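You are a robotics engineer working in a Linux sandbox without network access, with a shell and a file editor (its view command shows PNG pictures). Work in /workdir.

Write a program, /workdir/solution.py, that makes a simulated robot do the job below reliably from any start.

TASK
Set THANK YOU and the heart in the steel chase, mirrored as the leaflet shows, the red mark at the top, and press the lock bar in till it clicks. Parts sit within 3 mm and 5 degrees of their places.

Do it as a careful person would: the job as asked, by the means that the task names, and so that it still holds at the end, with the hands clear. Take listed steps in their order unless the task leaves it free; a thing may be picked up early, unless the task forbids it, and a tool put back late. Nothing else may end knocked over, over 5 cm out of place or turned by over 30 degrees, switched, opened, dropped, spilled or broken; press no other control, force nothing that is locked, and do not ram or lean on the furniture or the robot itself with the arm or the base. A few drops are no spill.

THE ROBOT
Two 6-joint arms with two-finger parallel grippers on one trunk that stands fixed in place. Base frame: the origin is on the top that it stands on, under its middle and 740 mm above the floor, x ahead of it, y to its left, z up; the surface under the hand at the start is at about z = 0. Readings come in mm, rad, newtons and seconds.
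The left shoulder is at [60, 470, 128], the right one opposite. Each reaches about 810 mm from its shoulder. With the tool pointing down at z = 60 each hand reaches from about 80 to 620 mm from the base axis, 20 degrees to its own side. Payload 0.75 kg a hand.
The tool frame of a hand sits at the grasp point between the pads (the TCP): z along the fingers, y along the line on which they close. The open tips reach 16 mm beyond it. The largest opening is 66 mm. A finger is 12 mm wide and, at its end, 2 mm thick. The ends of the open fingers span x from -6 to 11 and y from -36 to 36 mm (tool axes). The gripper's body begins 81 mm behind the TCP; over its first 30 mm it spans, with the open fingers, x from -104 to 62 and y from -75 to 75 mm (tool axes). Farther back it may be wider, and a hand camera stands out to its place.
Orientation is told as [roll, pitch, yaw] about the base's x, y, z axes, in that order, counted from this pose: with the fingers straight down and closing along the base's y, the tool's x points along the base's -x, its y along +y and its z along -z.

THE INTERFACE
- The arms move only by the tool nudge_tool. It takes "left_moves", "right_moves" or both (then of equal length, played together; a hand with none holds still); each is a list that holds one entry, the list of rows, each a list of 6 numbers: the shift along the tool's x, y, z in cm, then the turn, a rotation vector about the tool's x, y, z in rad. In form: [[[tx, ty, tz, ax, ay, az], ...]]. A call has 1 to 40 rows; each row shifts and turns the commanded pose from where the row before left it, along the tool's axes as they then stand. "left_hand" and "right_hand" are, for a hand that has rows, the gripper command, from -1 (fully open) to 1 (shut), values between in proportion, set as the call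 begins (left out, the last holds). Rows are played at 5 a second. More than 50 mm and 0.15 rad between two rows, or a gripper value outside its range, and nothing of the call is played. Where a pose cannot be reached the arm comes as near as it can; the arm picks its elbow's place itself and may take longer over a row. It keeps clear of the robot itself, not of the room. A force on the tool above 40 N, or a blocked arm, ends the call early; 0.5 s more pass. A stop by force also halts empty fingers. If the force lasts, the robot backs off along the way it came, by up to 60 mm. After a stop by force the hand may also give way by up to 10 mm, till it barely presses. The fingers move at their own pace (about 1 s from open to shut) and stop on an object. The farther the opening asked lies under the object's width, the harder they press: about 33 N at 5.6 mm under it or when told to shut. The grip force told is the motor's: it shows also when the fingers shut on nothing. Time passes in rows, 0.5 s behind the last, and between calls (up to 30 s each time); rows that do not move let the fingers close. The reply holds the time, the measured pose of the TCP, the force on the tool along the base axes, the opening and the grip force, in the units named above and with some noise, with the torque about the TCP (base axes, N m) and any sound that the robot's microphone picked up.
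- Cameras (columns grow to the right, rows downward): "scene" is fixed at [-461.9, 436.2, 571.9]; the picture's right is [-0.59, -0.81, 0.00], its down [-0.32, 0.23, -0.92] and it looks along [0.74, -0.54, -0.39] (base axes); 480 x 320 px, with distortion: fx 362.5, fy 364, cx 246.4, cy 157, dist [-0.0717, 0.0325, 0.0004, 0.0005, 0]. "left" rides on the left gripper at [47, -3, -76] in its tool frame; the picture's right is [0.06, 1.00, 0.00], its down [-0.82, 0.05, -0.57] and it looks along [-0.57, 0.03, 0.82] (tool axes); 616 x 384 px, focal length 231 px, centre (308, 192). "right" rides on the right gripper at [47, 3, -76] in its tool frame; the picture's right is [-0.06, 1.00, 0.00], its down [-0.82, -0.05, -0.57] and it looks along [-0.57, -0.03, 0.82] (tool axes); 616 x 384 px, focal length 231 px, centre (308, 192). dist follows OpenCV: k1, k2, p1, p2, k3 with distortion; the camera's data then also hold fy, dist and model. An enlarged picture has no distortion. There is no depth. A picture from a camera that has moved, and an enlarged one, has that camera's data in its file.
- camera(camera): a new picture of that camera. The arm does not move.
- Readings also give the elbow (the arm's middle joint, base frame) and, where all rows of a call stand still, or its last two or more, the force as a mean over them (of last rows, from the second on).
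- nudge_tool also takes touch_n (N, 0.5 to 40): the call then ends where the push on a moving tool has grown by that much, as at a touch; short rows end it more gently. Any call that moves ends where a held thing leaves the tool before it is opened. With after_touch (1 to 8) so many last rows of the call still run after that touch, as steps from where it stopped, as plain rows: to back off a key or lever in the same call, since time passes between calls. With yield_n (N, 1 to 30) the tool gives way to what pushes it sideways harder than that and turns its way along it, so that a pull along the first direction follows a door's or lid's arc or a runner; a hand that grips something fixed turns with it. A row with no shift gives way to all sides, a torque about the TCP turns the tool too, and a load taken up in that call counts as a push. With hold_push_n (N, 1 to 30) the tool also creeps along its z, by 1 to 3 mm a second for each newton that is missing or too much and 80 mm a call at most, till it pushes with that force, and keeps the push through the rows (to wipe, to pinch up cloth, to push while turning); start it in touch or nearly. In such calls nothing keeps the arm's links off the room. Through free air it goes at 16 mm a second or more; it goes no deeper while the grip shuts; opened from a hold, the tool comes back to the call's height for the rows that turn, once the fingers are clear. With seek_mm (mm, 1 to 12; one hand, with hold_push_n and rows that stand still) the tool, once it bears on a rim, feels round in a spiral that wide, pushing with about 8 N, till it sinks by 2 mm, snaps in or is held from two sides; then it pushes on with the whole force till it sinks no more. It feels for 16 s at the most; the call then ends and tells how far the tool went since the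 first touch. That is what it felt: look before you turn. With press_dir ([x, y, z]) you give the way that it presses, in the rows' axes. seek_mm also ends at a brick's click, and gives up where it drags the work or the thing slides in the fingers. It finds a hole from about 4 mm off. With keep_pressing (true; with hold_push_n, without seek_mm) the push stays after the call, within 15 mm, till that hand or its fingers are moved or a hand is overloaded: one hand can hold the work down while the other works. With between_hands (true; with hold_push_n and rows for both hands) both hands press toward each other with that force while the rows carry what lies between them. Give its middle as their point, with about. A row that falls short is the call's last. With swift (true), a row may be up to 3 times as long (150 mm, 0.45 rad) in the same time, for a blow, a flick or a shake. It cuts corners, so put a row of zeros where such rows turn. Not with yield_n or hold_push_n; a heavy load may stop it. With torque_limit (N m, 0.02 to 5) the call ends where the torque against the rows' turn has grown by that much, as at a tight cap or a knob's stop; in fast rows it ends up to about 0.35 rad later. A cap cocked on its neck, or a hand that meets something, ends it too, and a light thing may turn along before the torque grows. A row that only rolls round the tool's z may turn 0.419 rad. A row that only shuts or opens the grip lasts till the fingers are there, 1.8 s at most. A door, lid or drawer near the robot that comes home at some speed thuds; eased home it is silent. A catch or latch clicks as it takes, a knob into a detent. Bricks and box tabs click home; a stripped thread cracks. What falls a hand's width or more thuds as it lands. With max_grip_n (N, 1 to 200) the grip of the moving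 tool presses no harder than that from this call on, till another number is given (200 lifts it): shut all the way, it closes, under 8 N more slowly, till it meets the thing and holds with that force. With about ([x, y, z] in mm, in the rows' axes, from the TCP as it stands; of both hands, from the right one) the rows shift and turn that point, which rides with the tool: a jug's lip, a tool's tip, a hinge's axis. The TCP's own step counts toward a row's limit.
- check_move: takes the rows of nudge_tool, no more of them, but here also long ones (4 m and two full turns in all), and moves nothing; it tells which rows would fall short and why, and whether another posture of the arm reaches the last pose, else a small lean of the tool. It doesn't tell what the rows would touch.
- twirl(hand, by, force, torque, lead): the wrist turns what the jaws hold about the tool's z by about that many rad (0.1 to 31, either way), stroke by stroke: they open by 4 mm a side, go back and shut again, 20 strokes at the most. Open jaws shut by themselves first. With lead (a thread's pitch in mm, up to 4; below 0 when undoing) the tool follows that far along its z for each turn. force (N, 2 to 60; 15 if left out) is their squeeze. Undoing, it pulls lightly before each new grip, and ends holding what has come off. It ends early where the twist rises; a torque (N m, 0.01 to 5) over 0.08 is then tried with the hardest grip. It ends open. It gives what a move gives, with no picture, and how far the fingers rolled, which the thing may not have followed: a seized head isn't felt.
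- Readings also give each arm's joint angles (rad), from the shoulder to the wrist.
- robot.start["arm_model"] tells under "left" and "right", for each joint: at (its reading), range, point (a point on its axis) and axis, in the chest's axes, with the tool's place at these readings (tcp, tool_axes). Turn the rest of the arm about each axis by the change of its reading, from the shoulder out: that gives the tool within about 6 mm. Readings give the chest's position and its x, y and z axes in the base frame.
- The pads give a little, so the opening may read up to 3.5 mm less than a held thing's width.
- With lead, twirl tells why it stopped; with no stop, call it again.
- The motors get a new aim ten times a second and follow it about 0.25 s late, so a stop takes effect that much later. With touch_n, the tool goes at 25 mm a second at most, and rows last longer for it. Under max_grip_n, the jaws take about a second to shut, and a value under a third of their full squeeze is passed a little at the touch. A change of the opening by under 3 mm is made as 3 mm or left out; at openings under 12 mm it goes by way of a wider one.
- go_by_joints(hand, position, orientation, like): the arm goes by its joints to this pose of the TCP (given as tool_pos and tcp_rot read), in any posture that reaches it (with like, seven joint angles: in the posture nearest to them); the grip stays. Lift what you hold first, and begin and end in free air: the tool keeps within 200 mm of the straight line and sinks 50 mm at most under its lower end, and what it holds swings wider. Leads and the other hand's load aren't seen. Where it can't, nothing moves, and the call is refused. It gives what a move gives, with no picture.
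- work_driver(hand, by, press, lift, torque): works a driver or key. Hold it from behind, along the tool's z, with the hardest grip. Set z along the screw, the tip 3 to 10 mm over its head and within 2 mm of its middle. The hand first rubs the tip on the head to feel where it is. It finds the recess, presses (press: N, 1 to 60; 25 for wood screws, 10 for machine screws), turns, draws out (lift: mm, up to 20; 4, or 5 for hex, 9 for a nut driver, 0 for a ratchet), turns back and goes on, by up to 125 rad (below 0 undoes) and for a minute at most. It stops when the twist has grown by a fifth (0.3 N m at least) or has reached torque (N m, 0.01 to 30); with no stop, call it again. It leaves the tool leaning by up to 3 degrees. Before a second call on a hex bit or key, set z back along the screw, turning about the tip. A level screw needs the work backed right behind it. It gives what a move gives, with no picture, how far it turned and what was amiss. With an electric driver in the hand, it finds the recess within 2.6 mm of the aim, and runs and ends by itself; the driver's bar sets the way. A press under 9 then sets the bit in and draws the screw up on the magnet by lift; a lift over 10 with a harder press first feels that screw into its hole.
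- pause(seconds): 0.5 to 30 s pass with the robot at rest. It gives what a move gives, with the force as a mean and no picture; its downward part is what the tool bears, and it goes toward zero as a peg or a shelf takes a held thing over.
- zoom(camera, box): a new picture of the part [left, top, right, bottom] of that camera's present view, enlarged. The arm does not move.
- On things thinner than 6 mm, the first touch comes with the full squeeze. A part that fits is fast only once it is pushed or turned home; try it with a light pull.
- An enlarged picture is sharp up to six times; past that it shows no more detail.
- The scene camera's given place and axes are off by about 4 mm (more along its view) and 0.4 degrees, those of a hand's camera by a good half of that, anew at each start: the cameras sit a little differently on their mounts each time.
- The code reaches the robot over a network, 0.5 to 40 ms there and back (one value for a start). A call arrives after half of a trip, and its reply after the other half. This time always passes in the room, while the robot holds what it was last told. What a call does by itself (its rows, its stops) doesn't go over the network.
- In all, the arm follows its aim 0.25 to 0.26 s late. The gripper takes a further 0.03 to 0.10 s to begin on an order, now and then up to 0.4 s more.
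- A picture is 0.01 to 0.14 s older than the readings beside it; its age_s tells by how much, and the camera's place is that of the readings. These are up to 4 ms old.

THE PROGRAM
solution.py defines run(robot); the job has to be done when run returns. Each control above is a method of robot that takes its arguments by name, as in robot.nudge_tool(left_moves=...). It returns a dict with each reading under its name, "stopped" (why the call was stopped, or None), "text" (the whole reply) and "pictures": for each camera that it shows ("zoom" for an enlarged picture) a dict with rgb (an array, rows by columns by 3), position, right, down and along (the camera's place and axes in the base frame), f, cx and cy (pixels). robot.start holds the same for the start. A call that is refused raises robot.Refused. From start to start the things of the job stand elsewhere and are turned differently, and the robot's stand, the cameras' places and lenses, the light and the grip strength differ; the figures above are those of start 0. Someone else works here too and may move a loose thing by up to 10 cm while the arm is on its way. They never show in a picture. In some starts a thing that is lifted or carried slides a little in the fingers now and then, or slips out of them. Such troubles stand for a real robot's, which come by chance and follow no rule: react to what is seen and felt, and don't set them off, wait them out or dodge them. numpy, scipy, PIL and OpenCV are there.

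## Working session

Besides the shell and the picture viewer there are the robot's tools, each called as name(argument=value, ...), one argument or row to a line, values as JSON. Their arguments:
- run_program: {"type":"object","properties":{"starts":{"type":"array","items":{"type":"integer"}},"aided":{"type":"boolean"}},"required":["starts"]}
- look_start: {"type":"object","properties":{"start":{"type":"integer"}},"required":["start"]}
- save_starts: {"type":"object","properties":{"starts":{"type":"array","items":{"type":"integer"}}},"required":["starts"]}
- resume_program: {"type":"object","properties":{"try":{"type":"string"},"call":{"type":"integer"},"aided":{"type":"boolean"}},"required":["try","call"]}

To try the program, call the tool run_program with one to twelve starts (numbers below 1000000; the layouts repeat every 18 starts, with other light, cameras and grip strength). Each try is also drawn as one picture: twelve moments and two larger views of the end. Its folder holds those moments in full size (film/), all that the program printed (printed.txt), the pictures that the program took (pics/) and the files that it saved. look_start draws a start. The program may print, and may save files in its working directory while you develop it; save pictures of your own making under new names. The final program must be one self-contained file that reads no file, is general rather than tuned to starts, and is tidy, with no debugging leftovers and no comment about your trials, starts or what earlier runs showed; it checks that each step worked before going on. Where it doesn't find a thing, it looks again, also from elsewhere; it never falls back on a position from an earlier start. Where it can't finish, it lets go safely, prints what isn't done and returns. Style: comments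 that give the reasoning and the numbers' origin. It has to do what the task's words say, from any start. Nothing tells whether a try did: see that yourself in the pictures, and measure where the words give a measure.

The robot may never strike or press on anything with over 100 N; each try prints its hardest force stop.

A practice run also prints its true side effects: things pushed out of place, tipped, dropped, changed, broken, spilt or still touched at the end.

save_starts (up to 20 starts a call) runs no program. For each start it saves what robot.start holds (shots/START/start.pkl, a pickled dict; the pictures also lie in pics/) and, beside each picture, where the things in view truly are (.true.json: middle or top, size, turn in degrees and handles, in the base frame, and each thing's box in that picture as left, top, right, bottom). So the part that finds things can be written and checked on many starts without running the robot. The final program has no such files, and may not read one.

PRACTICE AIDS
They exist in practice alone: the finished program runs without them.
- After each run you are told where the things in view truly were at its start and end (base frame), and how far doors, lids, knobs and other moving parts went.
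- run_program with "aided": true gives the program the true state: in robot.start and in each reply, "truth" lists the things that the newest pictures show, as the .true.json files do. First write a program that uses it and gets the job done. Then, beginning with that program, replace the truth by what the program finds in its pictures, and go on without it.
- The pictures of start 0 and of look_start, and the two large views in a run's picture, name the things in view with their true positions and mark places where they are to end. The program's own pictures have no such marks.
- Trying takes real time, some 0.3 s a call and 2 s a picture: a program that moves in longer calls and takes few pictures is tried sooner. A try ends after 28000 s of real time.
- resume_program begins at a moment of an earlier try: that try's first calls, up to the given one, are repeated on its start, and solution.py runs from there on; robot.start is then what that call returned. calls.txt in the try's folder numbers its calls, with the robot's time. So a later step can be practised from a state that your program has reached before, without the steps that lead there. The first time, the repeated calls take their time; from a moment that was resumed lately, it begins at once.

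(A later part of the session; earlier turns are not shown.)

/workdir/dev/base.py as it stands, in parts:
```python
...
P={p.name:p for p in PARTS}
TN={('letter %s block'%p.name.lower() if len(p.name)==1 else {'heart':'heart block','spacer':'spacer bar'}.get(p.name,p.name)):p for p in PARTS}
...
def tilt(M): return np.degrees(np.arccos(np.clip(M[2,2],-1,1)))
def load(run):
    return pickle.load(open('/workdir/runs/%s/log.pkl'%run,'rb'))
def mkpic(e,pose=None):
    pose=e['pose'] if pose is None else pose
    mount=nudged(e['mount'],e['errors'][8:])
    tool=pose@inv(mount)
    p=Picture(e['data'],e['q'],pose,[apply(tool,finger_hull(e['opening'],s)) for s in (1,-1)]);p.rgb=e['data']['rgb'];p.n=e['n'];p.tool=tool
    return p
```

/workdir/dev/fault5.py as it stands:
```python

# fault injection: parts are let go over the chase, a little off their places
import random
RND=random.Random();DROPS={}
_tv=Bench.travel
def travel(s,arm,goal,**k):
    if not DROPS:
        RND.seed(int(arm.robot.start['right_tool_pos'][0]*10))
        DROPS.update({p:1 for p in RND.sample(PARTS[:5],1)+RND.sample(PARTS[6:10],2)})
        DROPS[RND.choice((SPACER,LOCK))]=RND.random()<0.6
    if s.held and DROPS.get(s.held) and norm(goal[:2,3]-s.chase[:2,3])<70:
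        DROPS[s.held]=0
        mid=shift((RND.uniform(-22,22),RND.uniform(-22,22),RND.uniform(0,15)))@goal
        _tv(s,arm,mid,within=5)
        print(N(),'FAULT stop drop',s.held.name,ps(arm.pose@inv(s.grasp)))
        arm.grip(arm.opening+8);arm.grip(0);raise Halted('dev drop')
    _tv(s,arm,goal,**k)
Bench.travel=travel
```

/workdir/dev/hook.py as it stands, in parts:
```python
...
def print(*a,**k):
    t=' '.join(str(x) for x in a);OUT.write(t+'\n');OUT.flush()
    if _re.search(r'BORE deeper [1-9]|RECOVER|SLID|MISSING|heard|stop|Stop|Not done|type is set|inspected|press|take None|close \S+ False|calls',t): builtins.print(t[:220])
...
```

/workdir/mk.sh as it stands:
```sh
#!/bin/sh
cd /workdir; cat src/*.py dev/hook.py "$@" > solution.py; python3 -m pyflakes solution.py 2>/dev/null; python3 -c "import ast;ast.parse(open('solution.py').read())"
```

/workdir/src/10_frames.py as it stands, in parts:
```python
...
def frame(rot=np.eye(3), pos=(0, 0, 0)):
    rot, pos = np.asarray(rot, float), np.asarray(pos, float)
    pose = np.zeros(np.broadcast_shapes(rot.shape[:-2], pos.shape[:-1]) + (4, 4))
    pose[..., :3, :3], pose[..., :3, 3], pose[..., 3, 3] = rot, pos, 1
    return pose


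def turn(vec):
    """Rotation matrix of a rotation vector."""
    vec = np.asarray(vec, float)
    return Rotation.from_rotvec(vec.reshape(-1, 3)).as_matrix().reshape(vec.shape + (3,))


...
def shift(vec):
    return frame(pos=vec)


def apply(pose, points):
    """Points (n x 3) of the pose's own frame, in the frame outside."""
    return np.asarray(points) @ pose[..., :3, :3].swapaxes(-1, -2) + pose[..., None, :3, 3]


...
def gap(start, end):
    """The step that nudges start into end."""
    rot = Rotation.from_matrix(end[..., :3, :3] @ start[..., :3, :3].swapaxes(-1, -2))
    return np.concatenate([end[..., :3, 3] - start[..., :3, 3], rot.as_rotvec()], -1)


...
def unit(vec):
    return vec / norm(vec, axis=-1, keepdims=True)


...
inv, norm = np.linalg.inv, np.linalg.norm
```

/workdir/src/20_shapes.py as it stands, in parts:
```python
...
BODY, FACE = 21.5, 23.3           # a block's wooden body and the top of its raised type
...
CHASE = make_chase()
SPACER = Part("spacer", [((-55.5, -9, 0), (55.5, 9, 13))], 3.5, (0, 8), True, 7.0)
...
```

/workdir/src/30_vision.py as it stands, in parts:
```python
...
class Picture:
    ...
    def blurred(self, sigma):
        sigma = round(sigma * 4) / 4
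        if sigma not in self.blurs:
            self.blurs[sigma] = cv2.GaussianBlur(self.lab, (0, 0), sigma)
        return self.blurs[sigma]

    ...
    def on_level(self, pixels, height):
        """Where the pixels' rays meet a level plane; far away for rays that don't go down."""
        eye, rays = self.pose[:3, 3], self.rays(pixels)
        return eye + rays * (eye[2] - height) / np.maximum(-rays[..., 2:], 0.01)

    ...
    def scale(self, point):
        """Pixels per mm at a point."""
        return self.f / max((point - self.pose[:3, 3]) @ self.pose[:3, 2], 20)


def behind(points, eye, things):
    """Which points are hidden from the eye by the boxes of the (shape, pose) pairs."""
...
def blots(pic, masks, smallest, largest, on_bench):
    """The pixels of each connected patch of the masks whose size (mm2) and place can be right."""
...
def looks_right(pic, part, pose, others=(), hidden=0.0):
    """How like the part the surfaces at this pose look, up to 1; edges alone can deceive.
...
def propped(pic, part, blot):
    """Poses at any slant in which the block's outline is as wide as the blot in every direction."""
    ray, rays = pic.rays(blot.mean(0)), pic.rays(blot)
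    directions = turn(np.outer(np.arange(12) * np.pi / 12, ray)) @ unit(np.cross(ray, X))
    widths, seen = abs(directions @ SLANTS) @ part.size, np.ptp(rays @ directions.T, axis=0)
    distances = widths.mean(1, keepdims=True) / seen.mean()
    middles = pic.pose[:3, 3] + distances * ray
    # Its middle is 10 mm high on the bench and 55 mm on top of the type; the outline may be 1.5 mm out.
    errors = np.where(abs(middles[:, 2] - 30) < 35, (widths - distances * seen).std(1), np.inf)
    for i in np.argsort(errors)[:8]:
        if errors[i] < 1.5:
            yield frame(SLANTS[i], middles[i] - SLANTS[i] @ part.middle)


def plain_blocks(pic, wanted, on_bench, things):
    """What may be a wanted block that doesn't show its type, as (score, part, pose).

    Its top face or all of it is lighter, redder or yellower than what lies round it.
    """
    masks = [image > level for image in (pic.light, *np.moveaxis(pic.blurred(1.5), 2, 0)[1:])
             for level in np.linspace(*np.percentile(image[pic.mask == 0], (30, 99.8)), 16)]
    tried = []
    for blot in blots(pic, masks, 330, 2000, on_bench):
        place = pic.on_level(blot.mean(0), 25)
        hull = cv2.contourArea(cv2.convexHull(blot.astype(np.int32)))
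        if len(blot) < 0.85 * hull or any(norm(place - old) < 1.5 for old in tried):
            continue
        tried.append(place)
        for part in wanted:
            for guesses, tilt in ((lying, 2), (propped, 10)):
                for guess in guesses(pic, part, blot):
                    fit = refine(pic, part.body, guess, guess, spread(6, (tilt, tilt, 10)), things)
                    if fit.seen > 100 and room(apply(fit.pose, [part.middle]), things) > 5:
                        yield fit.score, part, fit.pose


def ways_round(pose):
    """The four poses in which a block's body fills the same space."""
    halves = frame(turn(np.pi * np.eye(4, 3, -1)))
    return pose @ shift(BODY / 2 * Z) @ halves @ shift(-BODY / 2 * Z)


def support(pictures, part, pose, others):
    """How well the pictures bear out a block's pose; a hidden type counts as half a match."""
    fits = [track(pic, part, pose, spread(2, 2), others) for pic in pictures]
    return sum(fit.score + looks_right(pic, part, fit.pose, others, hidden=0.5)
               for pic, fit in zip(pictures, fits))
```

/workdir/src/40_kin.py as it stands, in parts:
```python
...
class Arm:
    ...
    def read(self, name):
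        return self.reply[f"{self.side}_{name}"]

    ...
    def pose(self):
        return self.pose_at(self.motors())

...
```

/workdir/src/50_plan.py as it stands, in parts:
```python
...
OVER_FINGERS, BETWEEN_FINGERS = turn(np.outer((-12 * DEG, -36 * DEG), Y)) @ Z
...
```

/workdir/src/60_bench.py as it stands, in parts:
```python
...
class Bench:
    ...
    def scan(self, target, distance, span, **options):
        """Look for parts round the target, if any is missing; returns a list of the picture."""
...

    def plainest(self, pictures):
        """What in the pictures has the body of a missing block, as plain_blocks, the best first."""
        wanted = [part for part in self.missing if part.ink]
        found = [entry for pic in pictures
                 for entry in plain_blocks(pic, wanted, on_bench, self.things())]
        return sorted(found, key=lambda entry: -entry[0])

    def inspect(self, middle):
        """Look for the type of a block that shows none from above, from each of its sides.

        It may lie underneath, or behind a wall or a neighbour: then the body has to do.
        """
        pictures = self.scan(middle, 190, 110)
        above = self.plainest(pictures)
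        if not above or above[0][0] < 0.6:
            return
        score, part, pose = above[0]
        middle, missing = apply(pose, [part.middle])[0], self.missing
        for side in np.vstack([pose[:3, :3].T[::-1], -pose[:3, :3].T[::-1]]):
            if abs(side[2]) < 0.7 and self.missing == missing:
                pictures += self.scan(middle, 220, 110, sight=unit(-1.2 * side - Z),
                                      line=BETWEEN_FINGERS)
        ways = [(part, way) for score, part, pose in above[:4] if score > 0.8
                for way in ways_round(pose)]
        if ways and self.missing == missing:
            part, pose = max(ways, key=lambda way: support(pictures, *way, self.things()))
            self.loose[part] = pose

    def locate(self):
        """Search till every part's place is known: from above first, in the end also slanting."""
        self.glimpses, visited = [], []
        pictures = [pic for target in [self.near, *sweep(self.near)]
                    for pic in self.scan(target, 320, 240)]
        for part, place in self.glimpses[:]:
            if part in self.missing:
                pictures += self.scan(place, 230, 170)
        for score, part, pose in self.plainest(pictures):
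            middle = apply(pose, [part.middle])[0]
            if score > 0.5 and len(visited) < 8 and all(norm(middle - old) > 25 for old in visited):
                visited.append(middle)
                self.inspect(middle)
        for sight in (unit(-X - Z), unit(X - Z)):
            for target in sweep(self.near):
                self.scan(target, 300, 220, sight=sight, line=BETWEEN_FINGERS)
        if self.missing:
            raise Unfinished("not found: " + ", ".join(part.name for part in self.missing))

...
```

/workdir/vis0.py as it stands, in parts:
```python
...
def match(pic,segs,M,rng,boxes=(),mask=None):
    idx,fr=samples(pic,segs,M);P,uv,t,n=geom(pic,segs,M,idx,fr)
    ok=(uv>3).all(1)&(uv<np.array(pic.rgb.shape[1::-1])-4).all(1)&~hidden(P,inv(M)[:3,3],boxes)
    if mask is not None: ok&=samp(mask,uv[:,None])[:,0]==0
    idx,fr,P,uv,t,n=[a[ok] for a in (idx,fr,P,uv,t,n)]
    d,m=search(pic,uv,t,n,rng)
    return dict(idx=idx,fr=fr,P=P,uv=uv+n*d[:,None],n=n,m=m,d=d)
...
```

View /tmp/m.png

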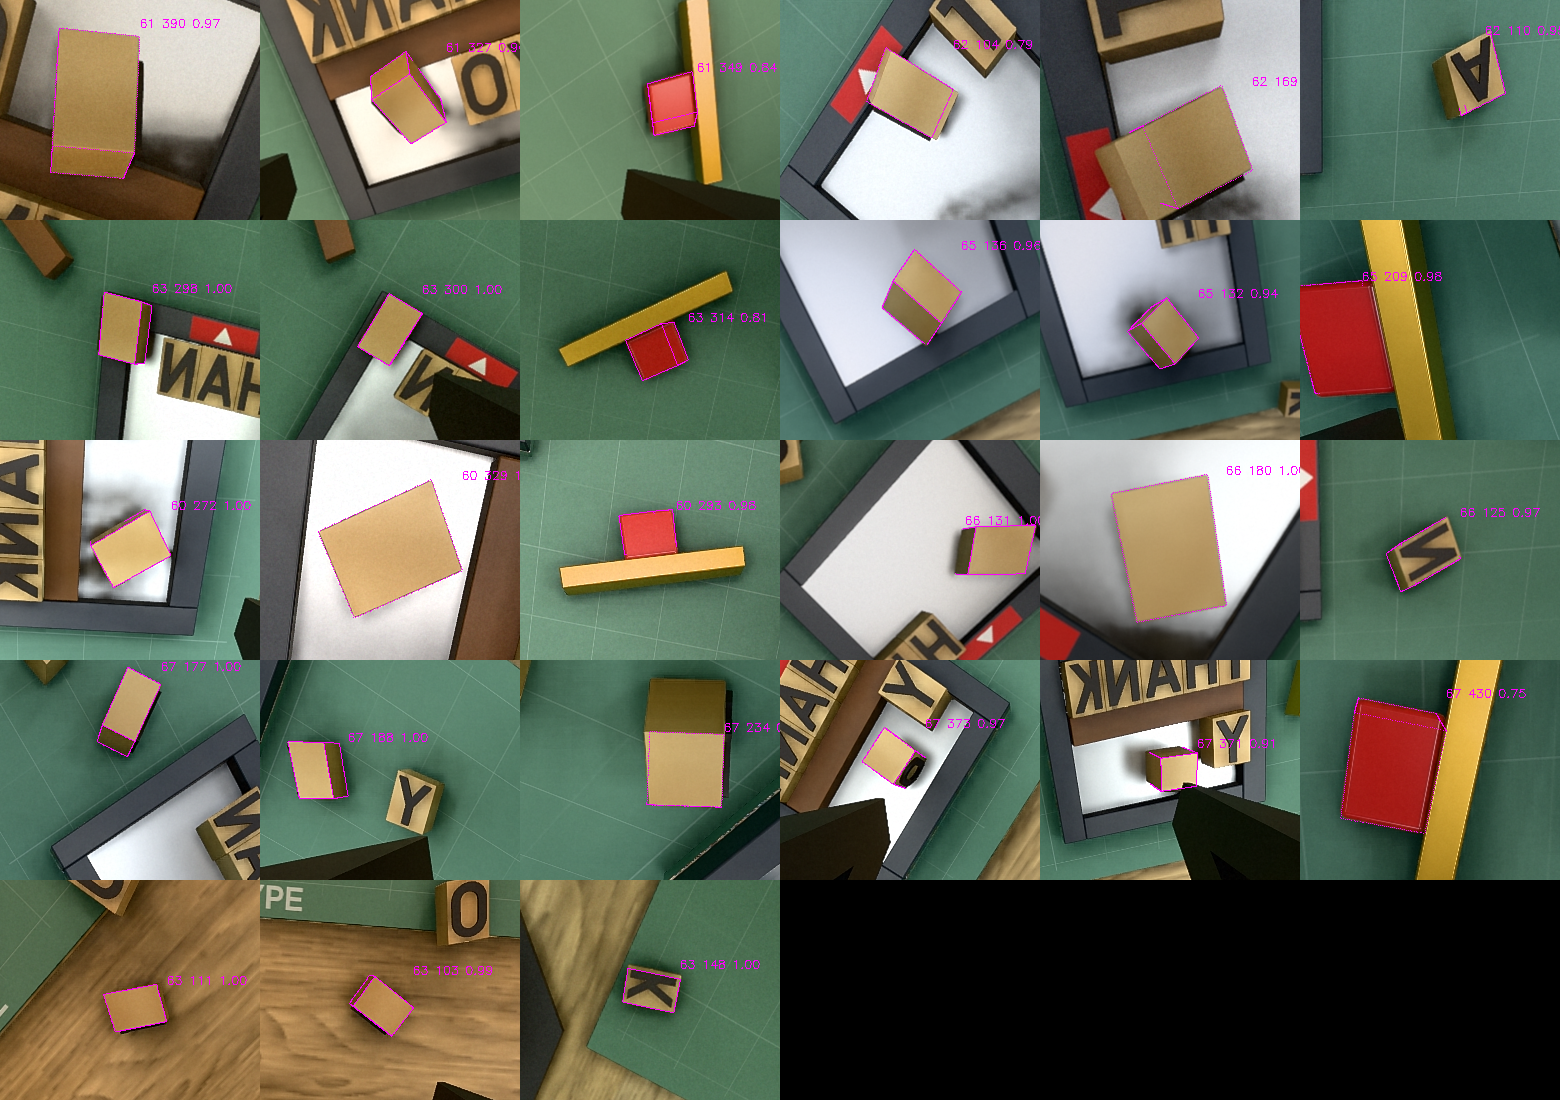

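```bash
cd /workdir && python - <<'E'
def sub(path,old,new):
    s=open(path).read();assert s.count(old)==1,(path,old,s.count(old));open(path,'w').write(s.replace(old,new))
sub('src/30_vision.py','''    masks = [image > level for image in (pic.light, *np.moveaxis(pic.blurred(1.5), 2, 0)[1:])
             for level in np.linspace(*np.percentile(image[pic.mask == 0], (30, 99.8)), 16)]
    tried = []
    for blot in blots(pic, masks, 330, 2000, on_bench):
        place = pic.on_level(blot.mean(0), 25)
        hull = cv2.contourArea(cv2.convexHull(blot.astype(np.int32)))
        if len(blot) < 0.85 * hull or any(norm(place - old) < 1.5 for old in tried):
            continue
''','''    _, a, b = np.moveaxis(pic.blurred(1.5), 2, 0)
    masks = [image > level for image in (b - abs(a), pic.light, a)
             for level in np.linspace(*np.percentile(image[pic.mask == 0], (30, 99.8)), 16)]
    alike, tried = [thing for thing in things if thing[0] not in (CHASE, SPACER)], []
    for blot in blots(pic, masks, 330, 2000, on_bench):
        place = pic.on_level(blot.mean(0), 25)
        if (len(blot) < 0.85 * cv2.contourArea(cv2.convexHull(blot.astype(np.int32)))
                or behind(pic.on_level([blot.mean(0)], 0), pic.pose[:3, 3], alike)[0]
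                or any(norm(place - old) < 1.5 for old in tried)):
            continue
''')
E
sed -i 's/Pool(4)/Pool(2)/' dev/t_miss2.py; OMP_NUM_THREADS=1 timeout 570 python dev/t_miss2.py
```

```text
033_start61 U true [273.0, 17.0, 33.0] tilt 96  7s
   (0.97, 329, [276.0, 19.0, 28.0], 84, 'OK')
   (0.97, 390, [276.0, 17.0, 31.0], 83, 'OK')
   (0.96, 327, [276.0, 18.0, 30.0], 83, 'OK')
   (0.94, 333, [275.0, 19.0, 28.0], 83, 'OK')
   (0.91, 331, [276.0, 20.0, 30.0], 83, 'OK')
   (0.87, 337, [275.0, 17.0, 31.0], 95, 'OK')
   (0.5, 354, [376.0, 394.0, 18.0], 104, '')
   (0.47, 344, [8.0, 62.0, 16.0], 179, '')
   (0.45, 339, [564.0, -185.0, 14.0], 89, '')
   (0.42, 349, [384.0, -399.0, -4.0], 82, '')
033_start62 H true [321.0, -57.0, 32.0] tilt 95  6s
   (0.99, 104, [318.0, -57.0, 29.0], 95, 'OK')
   (0.96, 169, [317.0, -58.0, 31.0], 94, 'OK')
   (0.71, 147, [493.0, 350.0, 19.0], 84, '')
   (0.66, 108, [317.0, -57.0, 35.0], 86, 'OK')
   (0.61, 106, [317.0, -55.0, 21.0], 90, 'OK')
   (0.55, 118, [322.0, -58.0, 22.0], 89, 'OK')
   (0.5, 112, [559.0, 82.0, 16.0], 90, '')
   (0.46, 112, [545.0, -130.0, 16.0], 89, '')
   (0.43, 123, [552.0, 176.0, 15.0], 178, '')
   (0.36, 147, [519.0, 343.0, 16.0], 89, '')
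033_start63 K true [333.0, 6.0, 37.0] tilt 90  8s
   (0.99, 296, [337.0, 2.0, 37.0], 1, 'OK')
   (0.97, 294, [338.0, 2.0, 36.0], 179, 'OK')
   (0.76, 298, [337.0, 2.0, 38.0], 145, 'OK')
   (0.68, 327, [503.0, 342.0, 22.0], 81, '')
   (0.6, 307, [565.0, 173.0, 16.0], 89, '')
   (0.58, 320, [248.0, -112.0, 63.0], 74, '')
   (0.47, 302, [538.0, -138.0, 64.0], 120, '')
   (0.45, 300, [336.0, 1.0, 32.0], 78, 'OK')
   (0.39, 340, [555.0, -247.0, 20.0], 89, '')
   (0.38, 312, [289.0, -449.0, 13.0], 104, '')
033_start65 A true [254.0, 46.0, 30.0] tilt 146  17s
   (0.97, 201, [252.0, 45.0, 31.0], 145, 'OK')
   (0.85, 134, [252.0, 44.0, 29.0], 146, 'OK')
   (0.83, 130, [252.0, 46.0, 40.0], 63, 'OK')
   (0.83, 145, [561.0, -176.0, 17.0], 90, '')
   (0.76, 169, [431.0, -333.0, 59.0], 84, '')
   (0.75, 132, [253.0, 39.0, 33.0], 84, 'OK')
   (0.75, 209, [568.0, -108.0, 23.0], 93, '')
   (0.73, 201, [268.0, 19.0, 57.0], 36, '')
   (0.72, 196, [249.0, 49.0, 35.0], 135, 'OK')
   (0.7, 145, [556.0, -134.0, 13.0], 108, '')
033_start60 O true [260.0, 76.0, 27.0] tilt 180  9s
   (1.0, 272, [262.0, 80.0, 25.0], 179, 'OK')
   (1.0, 329, [262.0, 79.0, 28.0], 179, 'OK')
   (0.92, 274, [262.0, 80.0, 24.0], 179, 'OK')
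   (0.92, 276, [261.0, 79.0, 23.0], 178, 'OK')
   (0.88, 278, [263.0, 79.0, 24.0], 179, 'OK')
   (0.77, 336, [251.0, 72.0, 36.0], 89, 'OK')
   (0.72, 293, [564.0, -170.0, 18.0], 90, '')
   (0.72, 307, [434.0, -331.0, 58.0], 94, '')
   (0.69, 293, [560.0, -133.0, 16.0], 179, '')
   (0.68, 339, [281.0, 47.0, 61.0], 94, '')
033_start66 A true [304.0, 31.0, 27.0] tilt 180  12s
   (1.0, 131, [317.0, 33.0, 24.0], 178, 'OK')
   (1.0, 180, [316.0, 30.0, 27.0], 179, 'OK')
   (0.98, 121, [316.0, 30.0, 25.0], 178, 'OK')
   (0.98, 127, [317.0, 29.0, 22.0], 179, 'OK')
   (0.97, 135, [312.0, 28.0, 33.0], 93, 'OK')
   (0.86, 189, [315.0, 29.0, 27.0], 82, 'OK')
   (0.85, 133, [316.0, 28.0, 23.0], 178, 'OK')
   (0.79, 123, [316.0, 29.0, 32.0], 2, 'OK')
   (0.67, 131, [320.0, 36.0, 21.0], 81, '')
   (0.54, 189, [335.0, 5.0, 52.0], 26, '')
033_start67 K true [298.0, 109.0, 20.0] tilt 90  21s
   (1.0, 177, [303.0, 106.0, 17.0], 90, 'OK')
   (1.0, 188, [301.0, 104.0, 19.0], 179, 'OK')
   (1.0, 230, [301.0, 106.0, 20.0], 179, 'OK')
   (1.0, 232, [300.0, 106.0, 20.0], 179, 'OK')
   (1.0, 234, [298.0, 106.0, 17.0], 89, 'OK')
   (1.0, 238, [302.0, 105.0, 19.0], 90, 'OK')
   (0.97, 240, [301.0, 107.0, 19.0], 88, 'OK')
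   (0.92, 175, [301.0, 107.0, 17.0], 91, 'OK')
   (0.89, 234, [284.0, 98.0, 15.0], 90, '')
   (0.88, 173, [299.0, 116.0, 2.0], 156, 'OK')
033_start67 O true [258.0, -6.0, 31.0] tilt 90  10s
   (0.99, 367, [259.0, -10.0, 25.0], 86, 'OK')
   (0.97, 373, [263.0, -10.0, 27.0], 89, 'OK')
   (0.91, 371, [259.0, -11.0, 24.0], 89, 'OK')
   (0.89, 369, [260.0, -9.0, 24.0], 90, 'OK')
   (0.88, 427, [260.0, -9.0, 31.0], 88, 'OK')
   (0.84, 365, [258.0, -11.0, 25.0], 104, 'OK')
   (0.66, 384, [19.0, -59.0, 21.0], 89, '')
   (0.54, 427, [258.0, -88.0, 11.0], 89, '')
   (0.51, 375, [259.0, -10.0, 21.0], 90, 'OK')
   (0.41, 410, [199.0, -550.0, 13.0], 89, '')
033_start63 T true [134.0, 147.0, 10.0] tilt 90  13s
   (1.0, 148, [202.0, -380.0, 16.0], 179, '')
   (0.99, 103, [136.0, 143.0, 5.0], 90, 'OK')
   (0.99, 105, [135.0, 143.0, 5.0], 89, 'OK')
   (0.99, 111, [139.0, 144.0, 2.0], 94, 'OK')
   (0.99, 157, [137.0, 143.0, 7.0], 93, 'OK')
   (0.98, 146, [492.0, -154.0, 22.0], 88, '')
   (0.95, 109, [138.0, 144.0, 7.0], 89, 'OK')
   (0.9, 129, [288.0, 272.0, 18.0], 92, '')
   (0.88, 150, [191.0, -376.0, 65.0], 89, '')
   (0.86, 113, [289.0, 270.0, 16.0], 179, '')
```

View /tmp/m.png

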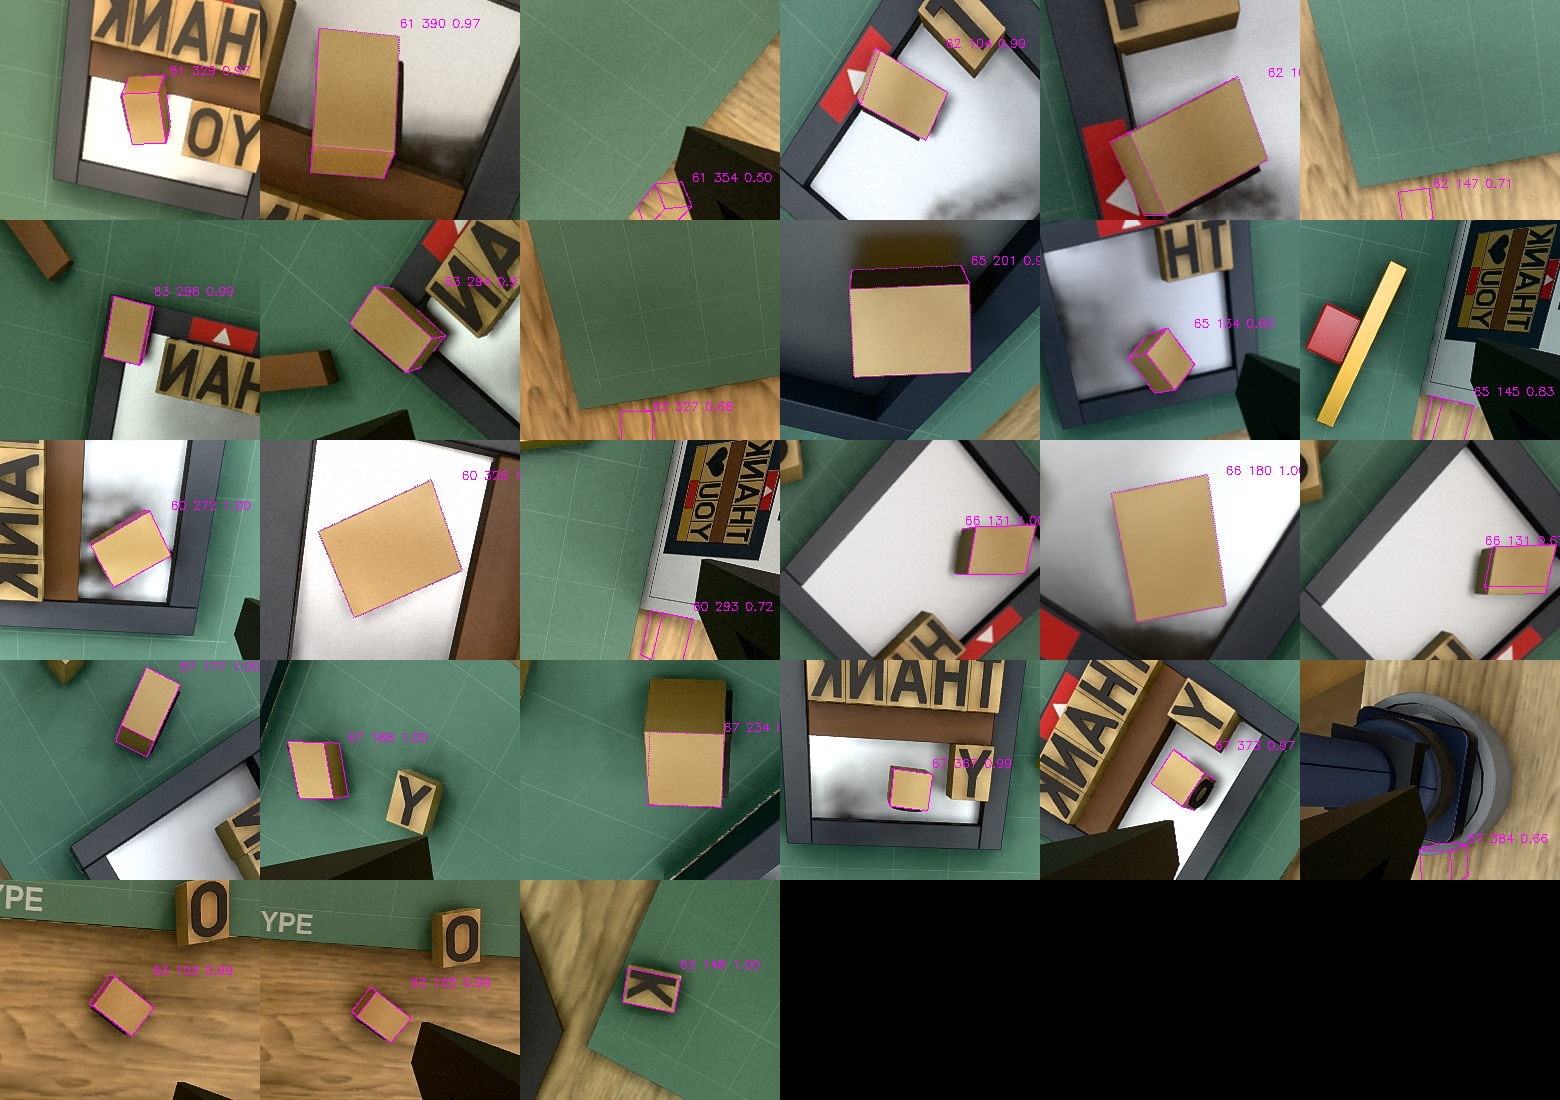

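```bash
cd /workdir && python - <<'E'
def sub(path,old,new):
    s=open(path).read();assert s.count(old)==1,(path,old,s.count(old));open(path,'w').write(s.replace(old,new))
sub('src/30_vision.py','''        place = pic.on_level(blot.mean(0), 25)
        if (len(blot) < 0.85 * cv2.contourArea(cv2.convexHull(blot.astype(np.int32)))
                or behind(pic.on_level([blot.mean(0)], 0), pic.pose[:3, 3], alike)[0]
                or any(norm(place - old) < 1.5 for old in tried)):
            continue
        tried.append(place)
''','''        place = pic.on_level(blot.mean(0), 0)
        mark = np.r_[place, np.sqrt(len(blot)) / pic.scale(place)]
        if (len(blot) < 0.85 * cv2.contourArea(cv2.convexHull(blot.astype(np.int32)))
                or behind(place[None], pic.pose[:3, 3], alike)[0]
                or any(norm(mark - old) < 1 for old in tried)):
            continue
        tried.append(mark)
''')
s=open('src/30_vision.py').read()
a=s.index('def ways_round(');b=s.index('def support(')
s=s[:a]+'''def ways_round(found):
    """For the six best plain blocks that differ, the four poses that fill the same space each."""
    halves = shift(BODY / 2 * Z) @ frame(turn(np.pi * np.eye(4, 3, -1))) @ shift(-BODY / 2 * Z)
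    ways = []
    for _, part, pose in found:
        if not any(other is part and norm(gap(pose, way)[3:]) < 0.3 for other, way in ways):
            ways += [(part, way) for way in pose @ halves]
    return ways[:24]


'''+s[b:]
s=s.replace('''    return sum(fit.score + looks_right(pic, part, fit.pose, others, hidden=0.5)
               for pic, fit in zip(pictures, fits))''','''    return np.mean([fit.score + looks_right(pic, part, fit.pose, others, hidden=0.5) - 0.5
                    for pic, fit in zip(pictures, fits)])''')
open('src/30_vision.py','w').write(s)
E
cat > dev/t_miss3.py <<'E'
exec(open('/workdir/dev/base.py').read())
CASES=(('033_start65','A',130,193,204),('033_start60','O',272,329,339),('033_start66','A',121,180,189),('033_start67','K',169,230,240),('033_start65','A',130,209,220),('033_start61','U',327,390,390),('033_start62','H',104,169,169),('033_start67','O',365,427,427))
def case(c):
    run,nm,n0,n1,n2=c
    L=load(run);pics=[e for e in L if e['kind']=='pic' and n1<=e['n']<=n2]
    t=[v for k,v in pics[-1]['truth'].items() if TN.get(k) is P[nm]][0]
    f=[e for e in L if e['kind']=='fit' and e['n']<=n0 and any(o[0]=='chase' for o in e['others'])][-1]
    things=[(CHASE if n=='chase' else P[n],m) for n,m in f['others'] if n!=nm]+([(P[f['name']],f['pose'])] if f['name']!=nm else [])
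    pics=[mkpic(e) for e in pics];t0=time.time()
    above=sorted([e for e in plain_blocks(pics[0],[P[nm]],on_bench,things) if e[0]>0.6],key=lambda e:-e[0]);t1=time.time()
    R=sorted([(support(pics,p,w,things),w) for p,w in ways_round(above)],key=lambda r:-r[0])
    out='%s %s true %s tilt %d yaw %d; %d pics, above %s %.0fs %.0fs\n'%(run,nm,t['centre'],t['tilt'],t['yaw'],len(pics),[round(float(e[0]),2) for e in above[:5]],t1-t0,time.time()-t1)
    return out+'\n'.join('   %.2f %s t%d z%s'%(s,apply(w,[P[nm].middle])[0].round(),tilt(w),w[:3,2]) for s,w in R[:5])
from multiprocessing import Pool
cv2.setNumThreads(0)
with Pool(2) as pool: print('\n'.join(pool.map(case,CASES,1)))
E
OMP_NUM_THREADS=1 timeout 570 python dev/t_miss3.py
```

```text
033_start65 A true [254.0, 46.0, 30.0] tilt 146 yaw -62; 5 pics, above [0.97, 0.84, 0.69, 0.68, 0.67] 3s 12s
   0.91 [252.  44.  29.] t146 z[-0.24  0.49 -0.84]
   0.91 [252.  44.  29.] t146 z[-0.24  0.49 -0.84]
   0.50 [252.  44.  29.] t129 z[ 0.37 -0.68 -0.64]
   0.49 [252.  44.  29.] t129 z[ 0.37 -0.68 -0.64]
   0.47 [253.  44.  29.] t151 z[ 0.26 -0.39 -0.88]
033_start60 O true [260.0, 76.0, 27.0] tilt 180 yaw 123; 5 pics, above [1.0, 1.0, 1.0, 1.0, 1.0] 1s 9s
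   0.92 [262.  79.  28.] t179 z[ 0.   -0.01 -1.  ]
   0.92 [262.  79.  28.] t179 z[ 0.   -0.01 -1.  ]
   0.44 [262.  80.  26.] t120 z[-0.73 -0.45 -0.51]
   0.44 [262.  80.  26.] t120 z[-0.73 -0.45 -0.51]
   0.36 [261.  79.  28.] t115 z[ 0.74  0.51 -0.44]
033_start66 A true [304.0, 31.0, 27.0] tilt 180 yaw 132; 5 pics, above [1.0, 1.0, 1.0, 1.0, 1.0] 1s 13s
   0.86 [316.  30.  27.] t179 z[-0.  0. -1.]
   0.86 [316.  30.  27.] t179 z[-0.  0. -1.]
   0.60 [317.  29.  26.] t89 z[-0.68  0.73  0.01]
   0.59 [317.  29.  26.] t89 z[-0.68  0.73  0.01]
   0.56 [317.  29.  26.] t90 z[ 0.68 -0.73 -0.01]
033_start67 K true [298.0, 109.0, 20.0] tilt 90 yaw 4; 6 pics, above [1.0, 1.0, 1.0, 1.0, 1.0] 1s 15s
   1.04 [301. 106.  18.] t90 z[ 0.53 -0.85 -0.  ]
   0.94 [301. 106.  20.] t179 z[ 0.  0. -1.]
   0.94 [301. 106.  20.] t179 z[ 0.  0. -1.]
   0.89 [301. 106.  18.] t89 z[-0.53  0.85  0.  ]
   0.86 [301. 106.  18.] t90 z[ 0.53 -0.85 -0.  ]
033_start65 A true [254.0, 46.0, 30.0] tilt 146 yaw -62; 5 pics, above [0.75, 0.67, 0.65, 0.63, 0.62] 0s 12s
   0.41 [ 569. -102.   15.] t176 z[-0.01  0.06 -1.  ]
   0.41 [ 569. -102.   15.] t90 z[ 0.99  0.11 -0.  ]
   0.40 [ 569. -102.   15.] t176 z[-0.01  0.06 -1.  ]
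   0.39 [ 568. -106.   19.] t90 z[ 0.99  0.11 -0.01]
   0.39 [ 568. -106.   19.] t90 z[ 0.99  0.11 -0.01]
033_start61 U true [273.0, 17.0, 33.0] tilt 96 yaw -178; 1 pics, above [0.97, 0.97, 0.96, 0.82, 0.8] 1s 3s
   0.97 [276.  17.  31.] t83 z[ 0.23 -0.97  0.11]
   0.97 [276.  17.  31.] t96 z[-0.23  0.97 -0.11]
   0.97 [276.  17.  31.] t96 z[-0.23  0.97 -0.11]
   0.91 [276.  17.  31.] t83 z[ 0.23 -0.97  0.11]
   0.84 [275.  17.  38.] t152 z[ 0.46  0.01 -0.89]
033_start62 H true [321.0, -57.0, 32.0] tilt 95 yaw -180; 1 pics, above [0.97, 0.97, 0.97, 0.96, 0.81] 1s 3s
   0.97 [317. -58.  29.] t159 z[ 0.34  0.01 -0.94]
   0.97 [317. -58.  29.] t159 z[ 0.34  0.01 -0.94]
   0.97 [317. -58.  31.] t94 z[-0.23  0.97 -0.08]
   0.97 [317. -58.  31.] t94 z[-0.23  0.97 -0.08]
   0.80 [317. -58.  31.] t85 z[ 0.23 -0.97  0.08]
033_start67 O true [258.0, -6.0, 31.0] tilt 90 yaw -94; 1 pics, above [0.94, 0.88, 0.84, 0.78, 0.76] 2s 1s
   0.95 [261.  -9.  30.] t92 z[-1.    0.07 -0.04]
   0.95 [261.  -9.  30.] t92 z[-1.    0.07 -0.04]
   0.94 [261.  -9.  30.] t87 z[ 1.   -0.07  0.04]
   0.94 [261.  -9.  30.] t87 z[ 1.   -0.07  0.04]
   0.61 [260. -12.  27.] t104 z[ 0.08  0.97 -0.24]
```

```bash
cd /workdir && python - <<'E'
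def sub(path,old,new):
    s=open(path).read();assert s.count(old)==1,(path,old,s.count(old));open(path,'w').write(s.replace(old,new))
s=open('src/60_bench.py').read()
a=s.index('    def plainest(');b=s.index('    def locate(')
s=s[:a]+'''    def plainest(self, pictures):
        """What in the pictures has the body of a missing block, as plain_blocks, the best first."""
        wanted = [part for part in self.missing if part.ink]
        found = [entry for pic in pictures
                 for entry in plain_blocks(pic, wanted, on_bench, self.things()) if entry[0] > 0.5]
        return sorted(found, key=lambda entry: -entry[0])

    def inspect(self, middle):
        """Look for the type of a block that shows none from above, from each of its sides.

        It may lie underneath, or behind a wall or a neighbour: then the body has to do.
        """
        pictures = self.scan(middle, 190, 110)
        above = self.plainest(pictures)
        if not above:
            return
        _, part, pose = above[0]
        middle, missing = apply(pose, [part.middle])[0], self.missing
        for side in np.vstack([pose[:3, :3].T[::-1], -pose[:3, :3].T[::-1]]):
            if abs(side[2]) < 0.7 and self.missing == missing:
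                pictures += self.scan(middle, 220, 110, sight=unit(-1.2 * side - Z),
                                      line=BETWEEN_FINGERS)
        if self.missing == missing:
            ways = ways_round(above)
            merits = [support(pictures, *way, self.things()) for way in ways]
            if max(merits) > 0.65:      # a block gives about 0.9, grain and shadows about 0.4
                part, pose = ways[np.argmax(merits)]
                self.loose[part] = pose

'''+s[b:]
open('src/60_bench.py','w').write(s)
sub('src/60_bench.py','''        for score, part, pose in self.plainest(pictures):
            middle = apply(pose, [part.middle])[0]
            if score > 0.5 and len(visited) < 8 and all(norm(middle - old) > 25 for old in visited):''',
'''        for _, part, pose in self.plainest(pictures):
            middle = apply(pose, [part.middle])[0]
            if len(visited) < 8 and all(norm(middle - old) > 25 for old in visited):''')
sub('src/30_vision.py','''    # Its middle is 10 mm high on the bench and 55 mm on top of the type; the outline may be 1.5 mm out.
''','''    # Its middle is 10 mm high on the bench and 55 on top of the type; blots are 1.5 mm unsure.
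''')
sub('src/30_vision.py','''    """Poses at any slant in which the block's outline is as wide as the blot in every direction."""''',
'''    """Poses at any slant in which the block's outline is as wide as the blot, every way."""''')
sub('src/30_vision.py','''    """How well the pictures bear out a block's pose; a hidden type counts as half a match."""''',
'''    """The mean score of a block's pose in the pictures; type in view speaks for or against it."""''')
sub('src/30_vision.py','''    alike, tried = [thing''','''    # A patch on a known part is explained, but for the low spacer, on which a block may lean.
    alike, tried = [thing''')
E
sed -i 's/\balike\b/known/g' src/30_vision.py; awk 'length>100{print FILENAME": "FNR}' src/*.py; sed -n '/^def lying/,$p' src/30_vision.py; ./mk.sh dev/fault5.py
```

```text
def lying(pic, part, blot):
    """Poses in which the block lies flat, with the blot for its top face."""
    yaw, length, width, pixel = stretch(pic, blot, 25)
    area = len(blot) / pic.scale(pic.on_level(pixel, 25)) ** 2
    if length < 60 and width > 15 and area > 0.7 * length * width:
        # Face down, on its side or on its end, each either way along the blot.
        rests = frame(turn(90 * DEG * np.array([2 * X, Y, X])))
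        for pose in (spin(Z, yaw + np.array([[0], [90 * DEG]])) @ rests).reshape(-1, 4, 4):
            top = part.middle + pose[2, :3] * (abs(pose[2, :3]) @ part.size) / 2
            yield resting(pic, part, pose[:3, :3], pixel, top)


# A box looks the same four ways round, so this many rotations lie about 8 degrees apart.
SLANTS = Rotation.random(7000, random_state=0).as_matrix()


def propped(pic, part, blot):
    """Poses at any slant in which the block's outline is as wide as the blot, every way."""
    ray, rays = pic.rays(blot.mean(0)), pic.rays(blot)
    directions = turn(np.outer(np.arange(12) * np.pi / 12, ray)) @ unit(np.cross(ray, X))
    widths, seen = abs(directions @ SLANTS) @ part.size, np.ptp(rays @ directions.T, axis=0)
    distances = widths.mean(1, keepdims=True) / seen.mean()
    middles = pic.pose[:3, 3] + distances * ray
    # Its middle is 10 mm high on the bench and 55 on top of the type; blots are 1.5 mm unsure.
    errors = np.where(abs(middles[:, 2] - 30) < 35, (widths - distances * seen).std(1), np.inf)
    for i in np.argsort(errors)[:8]:
        if errors[i] < 1.5:
            yield frame(SLANTS[i], middles[i] - SLANTS[i] @ part.middle)


def plain_blocks(pic, wanted, on_bench, things):
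    """What may be a wanted block that doesn't show its type, as (score, part, pose).

    Its top face or all of it is lighter, redder or yellower than what lies round it.
    """
    _, a, b = np.moveaxis(pic.blurred(1.5), 2, 0)
    masks = [image > level for image in (b - abs(a), pic.light, a)
             for level in np.linspace(*np.percentile(image[pic.mask == 0], (30, 99.8)), 16)]
    # A patch on a known part is explained, but for the low spacer, on which a block may lean.
    known, tried = [thing for thing in things if thing[0] not in (CHASE, SPACER)], []
    for blot in blots(pic, masks, 330, 2000, on_bench):
        place = pic.on_level(blot.mean(0), 0)
        mark = np.r_[place, np.sqrt(len(blot)) / pic.scale(place)]
        if (len(blot) < 0.85 * cv2.contourArea(cv2.convexHull(blot.astype(np.int32)))
                or behind(place[None], pic.pose[:3, 3], known)[0]
                or any(norm(mark - old) < 1 for old in tried)):
            continue
        tried.append(mark)
        for part in wanted:
            for guesses, tilt in ((lying, 2), (propped, 10)):
                for guess in guesses(pic, part, blot):
                    fit = refine(pic, part.body, guess, guess, spread(6, (tilt, tilt, 10)), things)
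                    if fit.seen > 100 and room(apply(fit.pose, [part.middle]), things) > 5:
                        yield fit.score, part, fit.pose


def ways_round(found):
    """For the six best plain blocks that differ, the four poses that fill the same space each."""
    halves = shift(BODY / 2 * Z) @ frame(turn(np.pi * np.eye(4, 3, -1))) @ shift(-BODY / 2 * Z)
    ways = []
    for _, part, pose in found:
        if not any(other is part and norm(gap(pose, way)[3:]) < 0.3 for other, way in ways):
            ways += [(part, way) for way in pose @ halves]
    return ways[:24]


def support(pictures, part, pose, others):
    """The mean score of a block's pose in the pictures; type in view speaks for or against it."""
    fits = [track(pic, part, pose, spread(2, 2), others) for pic in pictures]
    return np.mean([fit.score + looks_right(pic, part, fit.pose, others, hidden=0.5) - 0.5
                    for pic, fit in zip(pictures, fits)])
```

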